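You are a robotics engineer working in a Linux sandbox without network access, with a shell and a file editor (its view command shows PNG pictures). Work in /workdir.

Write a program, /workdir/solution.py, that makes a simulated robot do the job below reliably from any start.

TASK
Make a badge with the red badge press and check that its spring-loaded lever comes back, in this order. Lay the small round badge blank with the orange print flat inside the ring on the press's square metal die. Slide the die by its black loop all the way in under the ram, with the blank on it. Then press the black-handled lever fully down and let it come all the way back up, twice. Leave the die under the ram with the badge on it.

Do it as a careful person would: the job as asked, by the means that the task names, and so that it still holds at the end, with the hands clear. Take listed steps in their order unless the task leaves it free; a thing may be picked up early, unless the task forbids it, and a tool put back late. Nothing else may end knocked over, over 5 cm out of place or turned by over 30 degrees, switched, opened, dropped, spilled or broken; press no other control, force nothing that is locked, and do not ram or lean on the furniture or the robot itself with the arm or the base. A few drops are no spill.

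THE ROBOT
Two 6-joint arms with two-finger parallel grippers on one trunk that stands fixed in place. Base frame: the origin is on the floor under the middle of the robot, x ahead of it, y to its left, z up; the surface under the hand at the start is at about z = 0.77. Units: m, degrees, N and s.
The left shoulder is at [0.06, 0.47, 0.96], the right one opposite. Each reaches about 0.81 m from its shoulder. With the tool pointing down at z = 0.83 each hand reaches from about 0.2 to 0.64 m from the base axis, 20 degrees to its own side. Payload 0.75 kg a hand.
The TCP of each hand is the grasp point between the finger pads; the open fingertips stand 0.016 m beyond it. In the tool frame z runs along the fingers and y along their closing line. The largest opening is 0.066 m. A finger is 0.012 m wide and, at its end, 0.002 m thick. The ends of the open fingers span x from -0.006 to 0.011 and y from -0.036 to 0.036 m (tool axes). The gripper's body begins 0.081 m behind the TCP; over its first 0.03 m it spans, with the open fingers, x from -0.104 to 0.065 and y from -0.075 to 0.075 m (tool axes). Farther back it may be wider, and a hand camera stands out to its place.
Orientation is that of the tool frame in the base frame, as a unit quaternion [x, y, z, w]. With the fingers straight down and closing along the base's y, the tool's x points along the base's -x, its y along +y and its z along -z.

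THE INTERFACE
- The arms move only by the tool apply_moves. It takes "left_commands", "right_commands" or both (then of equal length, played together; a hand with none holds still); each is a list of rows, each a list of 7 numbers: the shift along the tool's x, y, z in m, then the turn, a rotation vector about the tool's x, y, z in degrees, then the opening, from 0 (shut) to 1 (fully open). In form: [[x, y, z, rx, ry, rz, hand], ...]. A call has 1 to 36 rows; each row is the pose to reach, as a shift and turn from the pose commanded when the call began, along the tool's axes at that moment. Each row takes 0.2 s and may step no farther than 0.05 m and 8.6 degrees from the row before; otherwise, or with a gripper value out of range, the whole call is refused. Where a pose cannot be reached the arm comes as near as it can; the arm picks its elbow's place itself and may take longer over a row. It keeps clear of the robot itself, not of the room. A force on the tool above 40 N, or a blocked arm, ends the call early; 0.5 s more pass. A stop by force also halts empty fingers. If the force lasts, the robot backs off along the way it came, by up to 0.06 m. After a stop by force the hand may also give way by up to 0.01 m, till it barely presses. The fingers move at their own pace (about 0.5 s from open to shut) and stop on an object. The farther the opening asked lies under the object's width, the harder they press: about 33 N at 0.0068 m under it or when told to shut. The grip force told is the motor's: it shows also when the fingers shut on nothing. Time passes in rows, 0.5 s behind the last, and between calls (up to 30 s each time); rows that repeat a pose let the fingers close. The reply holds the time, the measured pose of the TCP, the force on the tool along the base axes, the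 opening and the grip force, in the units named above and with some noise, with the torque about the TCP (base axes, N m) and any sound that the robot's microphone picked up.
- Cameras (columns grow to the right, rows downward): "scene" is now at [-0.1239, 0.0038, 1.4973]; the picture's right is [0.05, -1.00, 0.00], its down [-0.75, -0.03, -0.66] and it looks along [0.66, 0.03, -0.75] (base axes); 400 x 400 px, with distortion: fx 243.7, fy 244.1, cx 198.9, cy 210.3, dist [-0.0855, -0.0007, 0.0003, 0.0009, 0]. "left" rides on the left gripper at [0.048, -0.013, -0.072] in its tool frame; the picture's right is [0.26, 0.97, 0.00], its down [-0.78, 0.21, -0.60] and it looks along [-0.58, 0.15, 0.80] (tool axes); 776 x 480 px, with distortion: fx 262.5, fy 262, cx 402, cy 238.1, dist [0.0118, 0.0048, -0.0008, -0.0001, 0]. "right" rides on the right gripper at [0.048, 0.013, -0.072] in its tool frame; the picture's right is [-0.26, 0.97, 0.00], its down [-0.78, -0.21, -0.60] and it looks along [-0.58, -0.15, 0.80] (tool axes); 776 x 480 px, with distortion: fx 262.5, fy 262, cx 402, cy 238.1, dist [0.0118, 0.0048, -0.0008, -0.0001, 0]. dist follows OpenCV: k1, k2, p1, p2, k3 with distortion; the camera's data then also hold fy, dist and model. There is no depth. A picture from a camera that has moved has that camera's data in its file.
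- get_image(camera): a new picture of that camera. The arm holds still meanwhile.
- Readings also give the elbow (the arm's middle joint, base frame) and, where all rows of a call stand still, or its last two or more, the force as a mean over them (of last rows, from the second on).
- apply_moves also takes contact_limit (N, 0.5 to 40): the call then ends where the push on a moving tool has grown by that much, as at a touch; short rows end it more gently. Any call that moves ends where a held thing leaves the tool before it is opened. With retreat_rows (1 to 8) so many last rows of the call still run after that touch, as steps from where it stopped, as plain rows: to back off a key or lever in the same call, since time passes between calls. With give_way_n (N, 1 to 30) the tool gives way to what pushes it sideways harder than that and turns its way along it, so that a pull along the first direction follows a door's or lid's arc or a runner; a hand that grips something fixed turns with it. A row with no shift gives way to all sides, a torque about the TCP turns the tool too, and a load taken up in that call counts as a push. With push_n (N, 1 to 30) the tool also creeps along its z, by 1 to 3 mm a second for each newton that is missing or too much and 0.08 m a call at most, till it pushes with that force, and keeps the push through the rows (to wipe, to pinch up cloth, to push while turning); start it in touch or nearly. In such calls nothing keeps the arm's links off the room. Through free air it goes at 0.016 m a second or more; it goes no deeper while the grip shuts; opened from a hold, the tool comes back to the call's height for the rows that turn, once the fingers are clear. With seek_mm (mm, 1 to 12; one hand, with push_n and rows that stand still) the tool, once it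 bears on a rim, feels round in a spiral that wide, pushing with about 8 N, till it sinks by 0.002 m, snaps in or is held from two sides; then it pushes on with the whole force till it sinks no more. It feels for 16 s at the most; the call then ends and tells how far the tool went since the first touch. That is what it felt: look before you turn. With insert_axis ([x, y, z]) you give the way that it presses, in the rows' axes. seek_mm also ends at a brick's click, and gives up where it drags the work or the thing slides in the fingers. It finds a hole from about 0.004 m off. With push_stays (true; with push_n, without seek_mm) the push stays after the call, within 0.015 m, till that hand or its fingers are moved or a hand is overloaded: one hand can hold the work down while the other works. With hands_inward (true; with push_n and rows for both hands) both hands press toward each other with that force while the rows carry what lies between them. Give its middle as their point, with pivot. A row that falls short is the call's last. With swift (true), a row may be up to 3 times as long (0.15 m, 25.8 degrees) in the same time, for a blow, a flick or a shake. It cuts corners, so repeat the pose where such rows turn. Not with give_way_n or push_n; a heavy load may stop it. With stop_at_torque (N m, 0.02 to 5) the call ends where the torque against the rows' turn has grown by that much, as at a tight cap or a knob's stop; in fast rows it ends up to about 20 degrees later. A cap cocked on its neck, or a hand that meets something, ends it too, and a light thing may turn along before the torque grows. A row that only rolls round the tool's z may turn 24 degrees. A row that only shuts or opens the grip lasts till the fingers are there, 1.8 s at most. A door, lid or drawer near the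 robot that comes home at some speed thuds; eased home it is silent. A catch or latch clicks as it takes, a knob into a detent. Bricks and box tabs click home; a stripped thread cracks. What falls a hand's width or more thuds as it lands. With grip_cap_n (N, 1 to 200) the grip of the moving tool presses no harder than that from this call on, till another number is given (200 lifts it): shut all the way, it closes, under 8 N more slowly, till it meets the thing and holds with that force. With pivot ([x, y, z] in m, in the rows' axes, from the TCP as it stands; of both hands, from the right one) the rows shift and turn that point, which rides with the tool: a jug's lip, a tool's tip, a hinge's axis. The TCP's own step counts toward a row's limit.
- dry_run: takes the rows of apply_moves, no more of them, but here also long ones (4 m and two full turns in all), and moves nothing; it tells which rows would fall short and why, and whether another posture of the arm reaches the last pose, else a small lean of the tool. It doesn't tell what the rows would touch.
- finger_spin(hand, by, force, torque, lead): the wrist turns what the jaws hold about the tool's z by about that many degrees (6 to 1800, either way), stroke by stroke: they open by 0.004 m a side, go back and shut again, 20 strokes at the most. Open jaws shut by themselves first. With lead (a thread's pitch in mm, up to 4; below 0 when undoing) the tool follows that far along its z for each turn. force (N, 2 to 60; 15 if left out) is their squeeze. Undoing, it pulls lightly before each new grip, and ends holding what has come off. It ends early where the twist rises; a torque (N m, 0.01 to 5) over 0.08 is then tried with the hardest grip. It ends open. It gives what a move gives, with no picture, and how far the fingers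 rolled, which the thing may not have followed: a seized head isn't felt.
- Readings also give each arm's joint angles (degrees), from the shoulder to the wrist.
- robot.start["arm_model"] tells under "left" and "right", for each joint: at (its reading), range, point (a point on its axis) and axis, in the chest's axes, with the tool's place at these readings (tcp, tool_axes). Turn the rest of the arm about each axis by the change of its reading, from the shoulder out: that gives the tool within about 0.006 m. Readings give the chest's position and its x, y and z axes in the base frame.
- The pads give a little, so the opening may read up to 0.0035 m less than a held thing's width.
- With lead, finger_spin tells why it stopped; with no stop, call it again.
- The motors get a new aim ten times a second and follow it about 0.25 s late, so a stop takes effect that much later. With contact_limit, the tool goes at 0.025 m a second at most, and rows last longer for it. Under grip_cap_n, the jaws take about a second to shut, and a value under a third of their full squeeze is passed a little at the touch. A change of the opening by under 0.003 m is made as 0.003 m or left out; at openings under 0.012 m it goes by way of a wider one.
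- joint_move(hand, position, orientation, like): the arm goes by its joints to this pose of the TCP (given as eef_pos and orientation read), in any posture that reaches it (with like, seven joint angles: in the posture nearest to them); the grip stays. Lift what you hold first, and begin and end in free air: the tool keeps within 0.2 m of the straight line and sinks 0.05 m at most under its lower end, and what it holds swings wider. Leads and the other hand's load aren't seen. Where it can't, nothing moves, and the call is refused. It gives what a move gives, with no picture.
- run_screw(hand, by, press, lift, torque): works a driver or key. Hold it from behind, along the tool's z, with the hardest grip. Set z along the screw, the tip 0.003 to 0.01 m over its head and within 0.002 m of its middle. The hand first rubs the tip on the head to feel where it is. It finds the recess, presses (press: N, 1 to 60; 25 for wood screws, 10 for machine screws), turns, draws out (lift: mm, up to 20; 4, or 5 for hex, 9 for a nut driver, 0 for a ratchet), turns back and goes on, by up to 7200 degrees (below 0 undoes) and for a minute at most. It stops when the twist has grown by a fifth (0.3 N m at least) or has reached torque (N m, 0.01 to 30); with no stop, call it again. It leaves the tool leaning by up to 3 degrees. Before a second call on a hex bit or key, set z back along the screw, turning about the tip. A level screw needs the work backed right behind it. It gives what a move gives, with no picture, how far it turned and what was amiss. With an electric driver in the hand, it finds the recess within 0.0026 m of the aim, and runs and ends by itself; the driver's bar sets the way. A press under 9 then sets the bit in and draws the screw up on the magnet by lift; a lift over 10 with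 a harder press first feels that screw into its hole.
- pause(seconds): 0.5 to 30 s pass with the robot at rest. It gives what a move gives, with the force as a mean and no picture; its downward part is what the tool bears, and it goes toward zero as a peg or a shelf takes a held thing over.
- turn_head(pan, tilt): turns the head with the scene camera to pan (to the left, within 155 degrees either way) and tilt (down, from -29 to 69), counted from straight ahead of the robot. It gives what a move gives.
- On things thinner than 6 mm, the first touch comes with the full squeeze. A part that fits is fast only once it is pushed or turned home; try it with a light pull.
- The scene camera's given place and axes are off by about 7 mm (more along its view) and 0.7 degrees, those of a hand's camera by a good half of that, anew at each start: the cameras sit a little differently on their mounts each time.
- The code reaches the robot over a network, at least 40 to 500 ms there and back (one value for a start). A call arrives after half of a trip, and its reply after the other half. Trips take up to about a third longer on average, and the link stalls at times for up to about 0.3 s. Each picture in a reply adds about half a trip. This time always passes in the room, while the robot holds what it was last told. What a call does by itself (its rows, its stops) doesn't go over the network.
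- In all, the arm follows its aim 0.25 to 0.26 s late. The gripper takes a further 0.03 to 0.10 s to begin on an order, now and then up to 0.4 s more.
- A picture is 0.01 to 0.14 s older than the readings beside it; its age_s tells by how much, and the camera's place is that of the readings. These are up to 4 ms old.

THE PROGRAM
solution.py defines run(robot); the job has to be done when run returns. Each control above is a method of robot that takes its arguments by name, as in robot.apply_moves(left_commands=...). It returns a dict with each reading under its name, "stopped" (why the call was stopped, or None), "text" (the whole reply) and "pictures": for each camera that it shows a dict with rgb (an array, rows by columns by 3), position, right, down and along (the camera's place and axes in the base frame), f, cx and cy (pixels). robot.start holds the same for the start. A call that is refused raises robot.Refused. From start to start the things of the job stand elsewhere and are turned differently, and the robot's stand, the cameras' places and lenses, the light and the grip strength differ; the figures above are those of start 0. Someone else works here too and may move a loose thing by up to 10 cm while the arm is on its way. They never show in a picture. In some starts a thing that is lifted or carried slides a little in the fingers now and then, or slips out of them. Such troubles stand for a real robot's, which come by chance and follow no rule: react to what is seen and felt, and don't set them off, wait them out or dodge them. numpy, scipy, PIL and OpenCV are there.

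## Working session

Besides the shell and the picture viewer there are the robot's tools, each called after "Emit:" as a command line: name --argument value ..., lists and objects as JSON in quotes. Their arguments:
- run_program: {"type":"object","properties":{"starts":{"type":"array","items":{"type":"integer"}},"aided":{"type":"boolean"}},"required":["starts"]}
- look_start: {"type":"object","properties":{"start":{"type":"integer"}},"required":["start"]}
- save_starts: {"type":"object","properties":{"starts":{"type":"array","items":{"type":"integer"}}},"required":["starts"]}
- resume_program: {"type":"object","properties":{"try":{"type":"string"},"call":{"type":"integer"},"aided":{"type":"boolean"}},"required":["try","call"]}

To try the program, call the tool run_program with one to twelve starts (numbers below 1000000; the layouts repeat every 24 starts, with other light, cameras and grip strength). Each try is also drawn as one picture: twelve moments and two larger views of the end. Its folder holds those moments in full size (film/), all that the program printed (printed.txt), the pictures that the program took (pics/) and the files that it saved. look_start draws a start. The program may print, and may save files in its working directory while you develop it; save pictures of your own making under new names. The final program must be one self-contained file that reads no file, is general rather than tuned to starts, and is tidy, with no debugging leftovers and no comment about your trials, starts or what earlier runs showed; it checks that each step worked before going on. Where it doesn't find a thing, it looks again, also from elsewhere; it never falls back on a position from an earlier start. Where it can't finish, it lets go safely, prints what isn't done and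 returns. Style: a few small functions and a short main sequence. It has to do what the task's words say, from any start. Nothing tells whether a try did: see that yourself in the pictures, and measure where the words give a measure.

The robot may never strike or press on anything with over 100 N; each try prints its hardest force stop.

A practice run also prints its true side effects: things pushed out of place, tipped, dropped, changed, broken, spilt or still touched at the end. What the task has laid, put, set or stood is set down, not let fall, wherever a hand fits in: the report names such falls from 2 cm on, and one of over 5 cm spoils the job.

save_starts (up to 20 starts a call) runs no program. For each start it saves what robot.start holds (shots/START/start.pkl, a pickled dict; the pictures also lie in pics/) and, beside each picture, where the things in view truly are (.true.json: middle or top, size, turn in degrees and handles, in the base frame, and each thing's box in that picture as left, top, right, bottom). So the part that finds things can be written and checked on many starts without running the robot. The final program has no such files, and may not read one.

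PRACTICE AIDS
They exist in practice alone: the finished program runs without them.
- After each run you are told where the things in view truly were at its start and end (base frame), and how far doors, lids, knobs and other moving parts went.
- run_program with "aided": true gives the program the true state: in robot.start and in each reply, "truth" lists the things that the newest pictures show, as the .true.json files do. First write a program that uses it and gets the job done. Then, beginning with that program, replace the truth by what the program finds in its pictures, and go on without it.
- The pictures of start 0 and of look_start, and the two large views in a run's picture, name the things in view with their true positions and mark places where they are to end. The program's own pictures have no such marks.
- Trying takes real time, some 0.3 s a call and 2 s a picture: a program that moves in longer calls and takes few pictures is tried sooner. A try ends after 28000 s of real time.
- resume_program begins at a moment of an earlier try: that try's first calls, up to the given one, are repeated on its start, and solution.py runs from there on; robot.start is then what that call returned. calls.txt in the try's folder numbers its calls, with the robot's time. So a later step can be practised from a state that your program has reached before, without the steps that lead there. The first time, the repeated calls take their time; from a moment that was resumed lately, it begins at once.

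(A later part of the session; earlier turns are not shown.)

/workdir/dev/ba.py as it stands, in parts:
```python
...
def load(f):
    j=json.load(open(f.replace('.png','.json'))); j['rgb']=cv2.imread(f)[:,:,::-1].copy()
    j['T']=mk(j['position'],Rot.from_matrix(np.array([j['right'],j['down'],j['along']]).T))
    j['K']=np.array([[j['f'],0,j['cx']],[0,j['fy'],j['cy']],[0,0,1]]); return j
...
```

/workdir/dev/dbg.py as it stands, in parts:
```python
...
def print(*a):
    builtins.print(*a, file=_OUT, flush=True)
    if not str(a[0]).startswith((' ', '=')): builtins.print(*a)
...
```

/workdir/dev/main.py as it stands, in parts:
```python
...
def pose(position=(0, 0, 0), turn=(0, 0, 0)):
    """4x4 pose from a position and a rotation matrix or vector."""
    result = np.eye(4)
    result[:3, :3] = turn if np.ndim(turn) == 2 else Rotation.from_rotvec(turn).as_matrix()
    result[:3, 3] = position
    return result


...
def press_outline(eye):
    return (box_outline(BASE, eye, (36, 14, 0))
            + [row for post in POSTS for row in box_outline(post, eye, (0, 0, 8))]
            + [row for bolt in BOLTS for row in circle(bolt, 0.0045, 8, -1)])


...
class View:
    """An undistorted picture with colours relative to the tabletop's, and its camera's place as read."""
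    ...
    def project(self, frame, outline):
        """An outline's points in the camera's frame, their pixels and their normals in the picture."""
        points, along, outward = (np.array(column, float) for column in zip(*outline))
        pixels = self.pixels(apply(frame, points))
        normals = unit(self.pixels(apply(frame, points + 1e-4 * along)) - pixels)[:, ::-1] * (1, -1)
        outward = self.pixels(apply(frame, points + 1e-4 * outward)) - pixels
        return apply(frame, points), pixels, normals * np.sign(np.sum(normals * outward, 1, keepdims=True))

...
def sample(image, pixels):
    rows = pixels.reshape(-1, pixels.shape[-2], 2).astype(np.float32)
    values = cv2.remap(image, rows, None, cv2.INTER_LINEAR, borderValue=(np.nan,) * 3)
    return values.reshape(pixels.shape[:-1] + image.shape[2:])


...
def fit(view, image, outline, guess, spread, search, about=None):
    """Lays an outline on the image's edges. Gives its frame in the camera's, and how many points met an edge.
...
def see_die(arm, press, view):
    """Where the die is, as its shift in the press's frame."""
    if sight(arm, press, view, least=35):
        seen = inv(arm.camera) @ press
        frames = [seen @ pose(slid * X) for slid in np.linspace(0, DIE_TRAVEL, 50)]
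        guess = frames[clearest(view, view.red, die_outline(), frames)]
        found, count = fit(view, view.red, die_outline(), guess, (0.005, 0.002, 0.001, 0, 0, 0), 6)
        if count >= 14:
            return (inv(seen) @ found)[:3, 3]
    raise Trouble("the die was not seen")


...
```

View /workdir/dev/o.png

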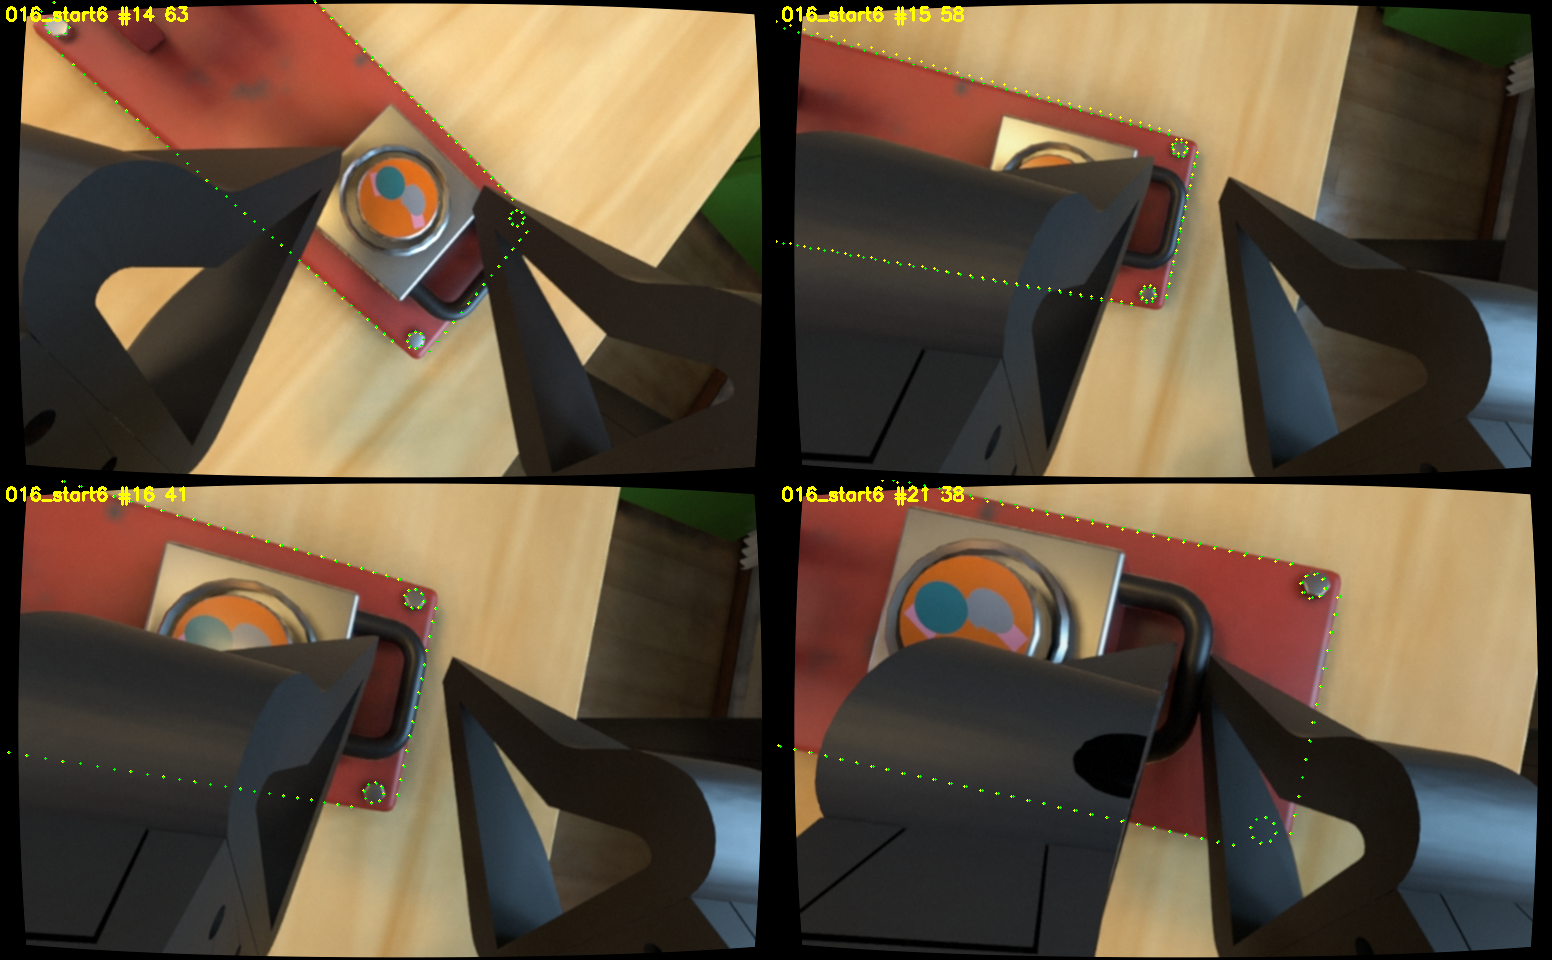

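```bash
cd /workdir && cat > dev/t17.py <<'EOF'
import sys,pickle,glob,cv2,numpy as np,collections
sys.path.insert(0,'dev')
from main import *
R=collections.defaultdict(list)
for r in sys.argv[1:]:
    L=pickle.load(open(f'{r}/log.pkl','rb'))
    for i,(_,e) in enumerate(L):
        if e['camera']!='left' or e['mount'] is None: continue
        v=View(e['picture']); press=e['press']; g=inv(e['tips']@e['mount'])@press
        ol=press_outline(inv(g)[:3,3])
        f,c=max((fit(v,v.red,ol,pose(0.008*w)@g,(0.02,)*3+(0.04,)*3,50,np.eye(4)) for w in (0*X,Z,-Z)),key=lambda o:o[1])
        _,px,n=v.project(f,ol); vis=np.sum(np.isfinite(sample(v.red,px+3*n)+sample(v.red,px-3*n)))
        t=(inv(press)@e['tips']); p=t[:3,3]
        kind='lever' if p[2]>0.25 else 'high' if p[2]>0.14 else 'loaded' if abs(p[0]-0.05)<0.015 and abs(p[1]-0.07)<0.012 and p[2]>0.09 else 'hover' if p[1]>0.06 else 'loop' if p[0]<-0.025 else 'ring'
        R[kind].append((round(c/max(vis,1),2),round(c),int(vis),r[5:],i))
for k,l in R.items():
    a=np.array([x[:2] for x in l]); print(k,len(l),'ratio',np.percentile(a[:,0],(0,10,50,100)),'count',np.percentile(a[:,1],(0,10,50,100)))
    print('   ',sorted(l)[:7])
EOF
python3 dev/t17.py runs/016_* runs/015_* runs/010_* runs/008_start8
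```

```text
high 48 ratio [0.55  0.637 0.865 1.13 ] count [ 45.   65.1  83.5 103. ]
    [(np.float64(0.55), 59, 106, '015_start4', 2), (np.float64(0.58), 66, 114, '015_start14', 5), (np.float64(0.58), 67, 117, '016_start14', 5), (np.float64(0.62), 61, 98, '015_start6', 2), (np.float64(0.63), 45, 71, '015_start6', 3), (np.float64(0.64), 83, 129, '015_start4', 18), (np.float64(0.75), 91, 121, '015_start9', 3)]
ring 75 ratio [0.67 0.87 0.93 1.  ] count [38.  55.4 66.  87. ]
    [(np.float64(0.67), 70, 104, '015_start4', 20), (np.float64(0.82), 38, 46, '016_start6', 21), (np.float64(0.85), 71, 84, '015_start9', 7), (np.float64(0.86), 64, 74, '010_start1', 6), (np.float64(0.86), 65, 75, '016_start5', 6), (np.float64(0.87), 66, 76, '015_start9', 8), (np.float64(0.87), 67, 77, '015_start14', 9)]
hover 43 ratio [0.         0.022      0.75       9.60000038] count [ 0.   0.2 16.  59. ]
    [(np.float32(0.0), 0, 0, '016_start6', 10), (np.float64(0.0), 0, 5, '015_start12', 10), (np.float64(0.0), 0, 25, '015_start12', 5), (np.float64(0.01), 0, 31, '016_start5', 4), (np.float64(0.02), 0, 27, '016_start4', 4), (np.float64(0.03), 1, 35, '016_start6', 4), (np.float64(0.07), 2, 33, '010_start7', 5)]
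loop 66 ratio [0.56 0.64 0.84 1.04] count [ 20.  35.  71. 115.]
    [(np.float64(0.56), 41, 73, '015_start4', 10), (np.float64(0.57), 33, 58, '015_start6', 8), (np.float64(0.58), 20, 35, '015_start6', 7), (np.float64(0.58), 53, 91, '015_start4', 9), (np.float64(0.6), 37, 61, '015_start6', 10), (np.float64(0.6), 39, 65, '015_start4', 8), (np.float64(0.64), 20, 31, '015_start6', 6)]
loaded 33 ratio [0.65  0.674 0.74  0.81 ] count [54.  62.4 69.  84. ]
    [(np.float64(0.65), 61, 93, '015_start13', 16), (np.float64(0.65), 62, 95, '015_start5', 14), (np.float64(0.65), 68, 104, '008_start8', 23), (np.float64(0.67), 82, 124, '010_start7', 15), (np.float64(0.69), 54, 78, '016_start6', 22), (np.float64(0.7), 65, 94, '016_start4', 21), (np.float64(0.71), 66, 93, '015_start4', 21)]
lever 49 ratio [0.49 0.57 0.64 1.01] count [56.  70.8 76.  90. ]
    [(np.float64(0.49), 70, 142, '016_start14', 17), (np.float64(0.56), 77, 139, '015_start13', 14), (np.float64(0.56), 81, 145, '015_start12', 21), (np.float64(0.56), 87, 155, '015_start12', 20), (np.float64(0.57), 70, 123, '015_start14', 16), (np.float64(0.57), 72, 127, '015_start14', 15), (np.float64(0.57), 79, 139, '015_start12', 22)]
```

```bash
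cd /workdir && sed -i 's/sight(arm, press, view, least=35)/sight(arm, press, view, least=24)/' dev/main.py && cat dev/main.py dev/dbg.py > solution.py
```

```text
(no output)
```

Emit:
run_program --starts '[15,17,18,19,20,21,23,0,8,11]' --aided true

```text
start 15: the program ran to its end; ended at 242 s after 98 calls; force stops 0; side effects: none; picture: runs/017_start15/film.png
truly, at the start (base frame, m): badge blank middle [0.539, 0.269, 0.774], turned -34.0 degrees; badge die top [0.47, 0.0, 0.806], turned -90.0 degrees; badge die middle [0.464, 0.0, 0.798], slid to 0.0 (shut 0.0, open 0.095); badge press lever middle [0.559, 0.0, 0.955], turned to -0.0 degrees (shut 0.0, open 60.0); taper candle middle [0.633, -0.405, 1.103], turned 90.0 degrees; taper candle middle [0.73, -0.39, 1.148], turned 90.0 degrees; taper candle middle [0.744, -0.487, 1.103], turned 90.0 degrees
truly, at the end (base frame, m): badge blank middle [0.563, 0.0, 0.811], turned -58.0 degrees; badge die top [0.563, 0.0, 0.806], turned -90.0 degrees; badge die middle [0.558, 0.0, 0.798], slid to 0.0934 (shut 0.0, open 0.095); badge press lever middle [0.559, 0.0, 0.955], turned to -0.0 degrees (shut 0.0, open 60.0); badge press middle [0.525, 0.0, 0.832], turned -90.0 degrees; taper candle middle [0.633, -0.405, 1.103], turned 90.0 degrees; taper candle middle [0.73, -0.39, 1.148], turned 90.0 degrees; taper candle middle [0.744, -0.487, 1.103], turned 90.0 degrees
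truly, parts that move: badge die slides from 0 (shut) to 95 (open) mm: 0 at the start, 0 to 95 on the way, 93.4 at the end; badge press lever turns from 0 (shut) to 60 (open) degrees: -0 at the start, -0 to 56.2 on the way, -0 at the end
lay_blank: the blank is no longer where it was
Done: the badge is on the die under the ram, and the lever came back up twice.

start 17: the program ran to its end; ended at 213 s after 98 calls; force stops 0; side effects: none; picture: runs/017_start17/film.png
truly, at the start (base frame, m): badge blank middle [0.527, 0.265, 0.774], turned -77.0 degrees; badge die top [0.47, 0.0, 0.806], turned -90.0 degrees; badge die middle [0.464, 0.0, 0.798], slid to 0.0 (shut 0.0, open 0.095); badge press lever middle [0.559, 0.0, 0.955], turned to -0.0 degrees (shut 0.0, open 60.0); taper candle middle [0.633, -0.405, 1.103], turned 90.0 degrees; taper candle middle [0.73, -0.39, 1.148], turned 90.0 degrees; taper candle middle [0.744, -0.487, 1.103], turned 90.0 degrees
truly, at the end (base frame, m): badge blank middle [0.564, -0.001, 0.811], turned -102.0 degrees; badge die top [0.564, 0.0, 0.806], turned -90.0 degrees; badge die middle [0.558, 0.0, 0.798], slid to 0.0938 (shut 0.0, open 0.095); badge press lever middle [0.559, 0.0, 0.955], turned to -0.0 degrees (shut 0.0, open 60.0); badge press middle [0.525, 0.0, 0.832], turned -90.0 degrees; taper candle middle [0.633, -0.405, 1.103], turned 90.0 degrees; taper candle middle [0.73, -0.39, 1.148], turned 90.0 degrees; taper candle middle [0.744, -0.487, 1.103], turned 90.0 degrees
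truly, parts that move: badge die slides from 0 (shut) to 95 (open) mm: 0 at the start, 0 to 95 on the way, 93.8 at the end; badge press lever turns from 0 (shut) to 60 (open) degrees: -0 at the start, -0 to 56.1 on the way, -0 at the end
slide_die: the die was not seen
Done: the badge is on the die under the ram, and the lever came back up twice.

start 18: the program ran to its end; ended at 245 s after 99 calls; force stops 0; side effects: none; picture: runs/017_start18/film.png
truly, at the start (base frame, m): badge blank middle [0.548, 0.227, 0.774], turned -175.0 degrees; badge die top [0.47, 0.0, 0.806], turned -90.0 degrees; badge die middle [0.464, 0.0, 0.798], slid to 0.0 (shut 0.0, open 0.095); badge press lever middle [0.559, 0.0, 0.955], turned to -0.0 degrees (shut 0.0, open 60.0); taper candle middle [0.633, -0.405, 1.103], turned 90.0 degrees; taper candle middle [0.73, -0.39, 1.148], turned 90.0 degrees; taper candle middle [0.744, -0.487, 1.103], turned 90.0 degrees
truly, at the end (base frame, m): badge blank middle [0.564, 0.0, 0.811], turned 178.0 degrees; badge die top [0.564, 0.0, 0.806], turned -90.0 degrees; badge die middle [0.558, 0.0, 0.798], slid to 0.0938 (shut 0.0, open 0.095); badge press lever middle [0.559, 0.0, 0.955], turned to -0.0 degrees (shut 0.0, open 60.0); badge press middle [0.525, 0.0, 0.832], turned -90.0 degrees; taper candle middle [0.633, -0.405, 1.103], turned 90.0 degrees; taper candle middle [0.73, -0.39, 1.148], turned 90.0 degrees
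truly, parts that move: badge die slides from 0 (shut) to 95 (open) mm: 0 at the start, 0 to 95 on the way, 93.8 at the end; badge press lever turns from 0 (shut) to 60 (open) degrees: -0 at the start, -0 to 56.2 on the way, -0 at the end
lay_blank: the blank is no longer where it was
Done: the badge is on the die under the ram, and the lever came back up twice.

start 19: the program ran to its end; ended at 180 s after 77 calls; force stops 0; side effects: none; picture: runs/017_start19/film.png
truly, at the start (base frame, m): badge blank middle [0.66, 0.167, 0.774], turned 114.0 degrees; badge die top [0.52, 0.0, 0.806], turned -90.0 degrees; badge die middle [0.514, 0.0, 0.798], slid to 0.0 (shut 0.0, open 0.095); badge press lever middle [0.609, 0.0, 0.955], turned to -0.0 degrees (shut 0.0, open 60.0); taper candle middle [0.683, -0.405, 1.103], turned 90.0 degrees
truly, at the end (base frame, m): badge blank middle [0.615, -0.001, 0.811], turned 95.0 degrees; badge die top [0.615, -0.001, 0.806], turned -90.0 degrees; badge die middle [0.609, -0.001, 0.798], slid to 0.094 (shut 0.0, open 0.095); badge press lever middle [0.61, -0.001, 0.955], turned to -0.0 degrees (shut 0.0, open 60.0); badge press middle [0.576, -0.001, 0.832], turned -90.0 degrees; taper candle middle [0.683, -0.405, 1.103], turned 90.0 degrees
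truly, parts that move: badge die slides from 0 (shut) to 95 (open) mm: 0 at the start, 0 to 95 on the way, 94 at the end; badge press lever turns from 0 (shut) to 60 (open) degrees: -0 at the start, -0 to 56.2 on the way, -0 at the end
Done: the badge is on the die under the ram, and the lever came back up twice.

start 20: the program ran to its end; ended at 197 s after 88 calls; force stops 0; side effects: none; picture: runs/017_start20/film.png
truly, at the start (base frame, m): badge blank middle [0.613, 0.238, 0.774], turned 55.0 degrees; badge die top [0.47, 0.05, 0.806], turned -90.0 degrees; badge die middle [0.464, 0.05, 0.798], slid to 0.0 (shut 0.0, open 0.095); badge press lever middle [0.559, 0.05, 0.955], turned to -0.0 degrees (shut 0.0, open 60.0); taper candle middle [0.633, -0.355, 1.103], turned 90.0 degrees
truly, at the end (base frame, m): badge blank middle [0.565, 0.052, 0.811], turned 31.0 degrees; badge die top [0.563, 0.051, 0.806], turned -90.0 degrees; badge die middle [0.558, 0.051, 0.798], slid to 0.0941 (shut 0.0, open 0.095); badge press lever middle [0.558, 0.051, 0.955], turned to -0.0 degrees (shut 0.0, open 60.0); badge press middle [0.524, 0.051, 0.832], turned -90.0 degrees; taper candle middle [0.633, -0.355, 1.103], turned 90.0 degrees
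truly, parts that move: badge die slides from 0 (shut) to 95 (open) mm: 0 at the start, 0 to 95 on the way, 94.1 at the end; badge press lever turns from 0 (shut) to 60 (open) degrees: -0 at the start, -0 to 56.2 on the way, -0 at the end
Done: the badge is on the die under the ram, and the lever came back up twice.

start 21: the program ran to its end; ended at 235 s after 110 calls; force stops 0; side effects: none; picture: runs/017_start21/film.png
truly, at the start (base frame, m): badge blank middle [0.553, 0.185, 0.774], turned 176.0 degrees; badge die top [0.47, 0.0, 0.806], turned -90.0 degrees; badge die middle [0.464, 0.0, 0.798], slid to 0.0 (shut 0.0, open 0.095); badge press lever middle [0.559, 0.0, 0.955], turned to -0.0 degrees (shut 0.0, open 60.0); taper candle middle [0.633, -0.405, 1.103], turned 90.0 degrees; taper candle middle [0.73, -0.39, 1.148], turned 90.0 degrees; taper candle middle [0.744, -0.487, 1.103], turned 90.0 degrees
truly, at the end (base frame, m): badge blank middle [0.563, 0.0, 0.811], turned 156.0 degrees; badge die top [0.563, 0.001, 0.806], turned -90.0 degrees; badge die middle [0.558, 0.001, 0.798], slid to 0.0941 (shut 0.0, open 0.095); badge press lever middle [0.558, 0.001, 0.955], turned to -0.0 degrees (shut 0.0, open 60.0); badge press middle [0.524, 0.001, 0.832], turned -90.0 degrees; taper candle middle [0.633, -0.405, 1.103], turned 90.0 degrees; taper candle middle [0.73, -0.39, 1.148], turned 90.0 degrees; taper candle middle [0.744, -0.487, 1.103], turned 90.0 degrees
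truly, parts that move: badge die slides from 0 (shut) to 95 (open) mm: 0 at the start, 0 to 95 on the way, 94.1 at the end; badge press lever turns from 0 (shut) to 60 (open) degrees: -0 at the start, -0 to 56.1 on the way, -0 at the end
finish: the blank's print was not seen at the die
Gave up, as the hand's camera did not show the fingers and the press. Not done: check the die and take the hand away.

start 23: the program ran to its end; ended at 177 s after 80 calls; force stops 0; side effects: none; picture: runs/017_start23/film.png
truly, at the start (base frame, m): badge blank middle [0.537, 0.242, 0.774], turned 1.0 degrees; badge die top [0.47, 0.05, 0.806], turned -90.0 degrees; badge die middle [0.464, 0.05, 0.798], slid to 0.0 (shut 0.0, open 0.095); badge press lever middle [0.559, 0.05, 0.955], turned to -0.0 degrees (shut 0.0, open 60.0); taper candle middle [0.633, -0.355, 1.103], turned 90.0 degrees; taper candle middle [0.73, -0.34, 1.148], turned 90.0 degrees
truly, at the end (base frame, m): badge blank middle [0.565, 0.051, 0.811], turned -19.0 degrees; badge die top [0.563, 0.051, 0.806], turned -91.0 degrees; badge die middle [0.558, 0.051, 0.798], slid to 0.0941 (shut 0.0, open 0.095); badge press lever middle [0.558, 0.051, 0.955], turned to -0.0 degrees (shut 0.0, open 60.0); badge press middle [0.524, 0.052, 0.832], turned -91.0 degrees; taper candle middle [0.633, -0.355, 1.103], turned 90.0 degrees
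truly, parts that move: badge die slides from 0 (shut) to 95 (open) mm: 0 at the start, 0 to 95 on the way, 94.1 at the end; badge press lever turns from 0 (shut) to 60 (open) degrees: -0 at the start, -0 to 56.1 on the way, -0 at the end
Done: the badge is on the die under the ram, and the lever came back up twice.

start 0: the program ran to its end; ended at 183 s after 82 calls; force stops 0; side effects: none; picture: runs/017_start0/film.png
truly, at the start (base frame, m): badge blank middle [0.634, 0.186, 0.774], turned -56.0 degrees; badge die top [0.47, 0.0, 0.806], turned -90.0 degrees; badge die middle [0.464, 0.0, 0.798], slid to 0.0 (shut 0.0, open 0.095); badge press lever middle [0.559, 0.0, 0.955], turned to -0.0 degrees (shut 0.0, open 60.0); taper candle middle [0.633, -0.405, 1.103], turned 90.0 degrees; taper candle middle [0.73, -0.39, 1.148], turned 90.0 degrees; taper candle middle [0.744, -0.487, 1.103], turned 90.0 degrees
truly, at the end (base frame, m): badge blank middle [0.559, 0.005, 0.811], turned -83.0 degrees; badge die top [0.558, 0.005, 0.806], turned -93.0 degrees; badge die middle [0.553, 0.005, 0.798], slid to 0.0938 (shut 0.0, open 0.095); badge press lever middle [0.553, 0.005, 0.955], turned to -0.0 degrees (shut 0.0, open 60.0); badge press middle [0.52, 0.007, 0.832], turned -93.0 degrees; taper candle middle [0.633, -0.405, 1.103], turned 90.0 degrees; taper candle middle [0.73, -0.39, 1.148], turned 90.0 degrees; taper candle middle [0.744, -0.487, 1.103], turned 90.0 degrees
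truly, parts that move: badge die slides from 0 (shut) to 95 (open) mm: 0 at the start, 0 to 95 on the way, 93.8 at the end; badge press lever turns from 0 (shut) to 60 (open) degrees: -0 at the start, -0 to 55.9 on the way, -0 at the end
Done: the badge is on the die under the ram, and the lever came back up twice.

start 8: the program ran to its end; ended at 199 s after 93 calls; force stops 0; side effects: none; picture: runs/017_start8/film.png
truly, at the start (base frame, m): badge blank middle [0.501, 0.136, 0.774], turned -107.0 degrees; badge die top [0.47, 0.0, 0.806], turned -90.0 degrees; badge die middle [0.464, 0.0, 0.798], slid to 0.0 (shut 0.0, open 0.095); badge press lever middle [0.559, 0.0, 0.955], turned to -0.0 degrees (shut 0.0, open 60.0)
truly, at the end (base frame, m): badge blank middle [0.564, 0.001, 0.811], turned -119.0 degrees; badge die top [0.563, 0.001, 0.806], turned -90.0 degrees; badge die middle [0.558, 0.001, 0.798], slid to 0.0938 (shut 0.0, open 0.095); badge press lever middle [0.558, 0.001, 0.955], turned to -0.0 degrees (shut 0.0, open 60.0); badge press middle [0.525, 0.001, 0.832], turned -90.0 degrees
truly, parts that move: badge die slides from 0 (shut) to 95 (open) mm: 0 at the start, 0 to 95 on the way, 93.8 at the end; badge press lever turns from 0 (shut) to 60 (open) degrees: -0 at the start, -0 to 56.2 on the way, -0 at the end
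Done: the badge is on the die under the ram, and the lever came back up twice.

start 11: the program ran to its end; ended at 190 s after 79 calls; force stops 0; side effects: none; picture: runs/017_start11/film.png
truly, at the start (base frame, m): badge blank middle [0.657, 0.237, 0.774], turned -123.0 degrees; badge die top [0.52, 0.0, 0.806], turned -90.0 degrees; badge die middle [0.514, 0.0, 0.798], slid to 0.0 (shut 0.0, open 0.095); badge press lever middle [0.609, 0.0, 0.955], turned to -0.0 degrees (shut 0.0, open 60.0)
truly, at the end (base frame, m): badge blank middle [0.615, 0.0, 0.811], turned -147.0 degrees; badge die top [0.614, 0.0, 0.806], turned -90.0 degrees; badge die middle [0.608, 0.0, 0.798], slid to 0.0943 (shut 0.0, open 0.095); badge press lever middle [0.609, 0.0, 0.955], turned to -0.0 degrees (shut 0.0, open 60.0); badge press middle [0.575, 0.0, 0.832], turned -90.0 degrees
truly, parts that move: badge die slides from 0 (shut) to 95 (open) mm: 0 at the start, 0 to 95 on the way, 94.3 at the end; badge press lever turns from 0 (shut) to 60 (open) degrees: -0 at the start, -0 to 55.9 on the way, -0 at the end
Done: the badge is on the die under the ram, and the lever came back up twice.
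```

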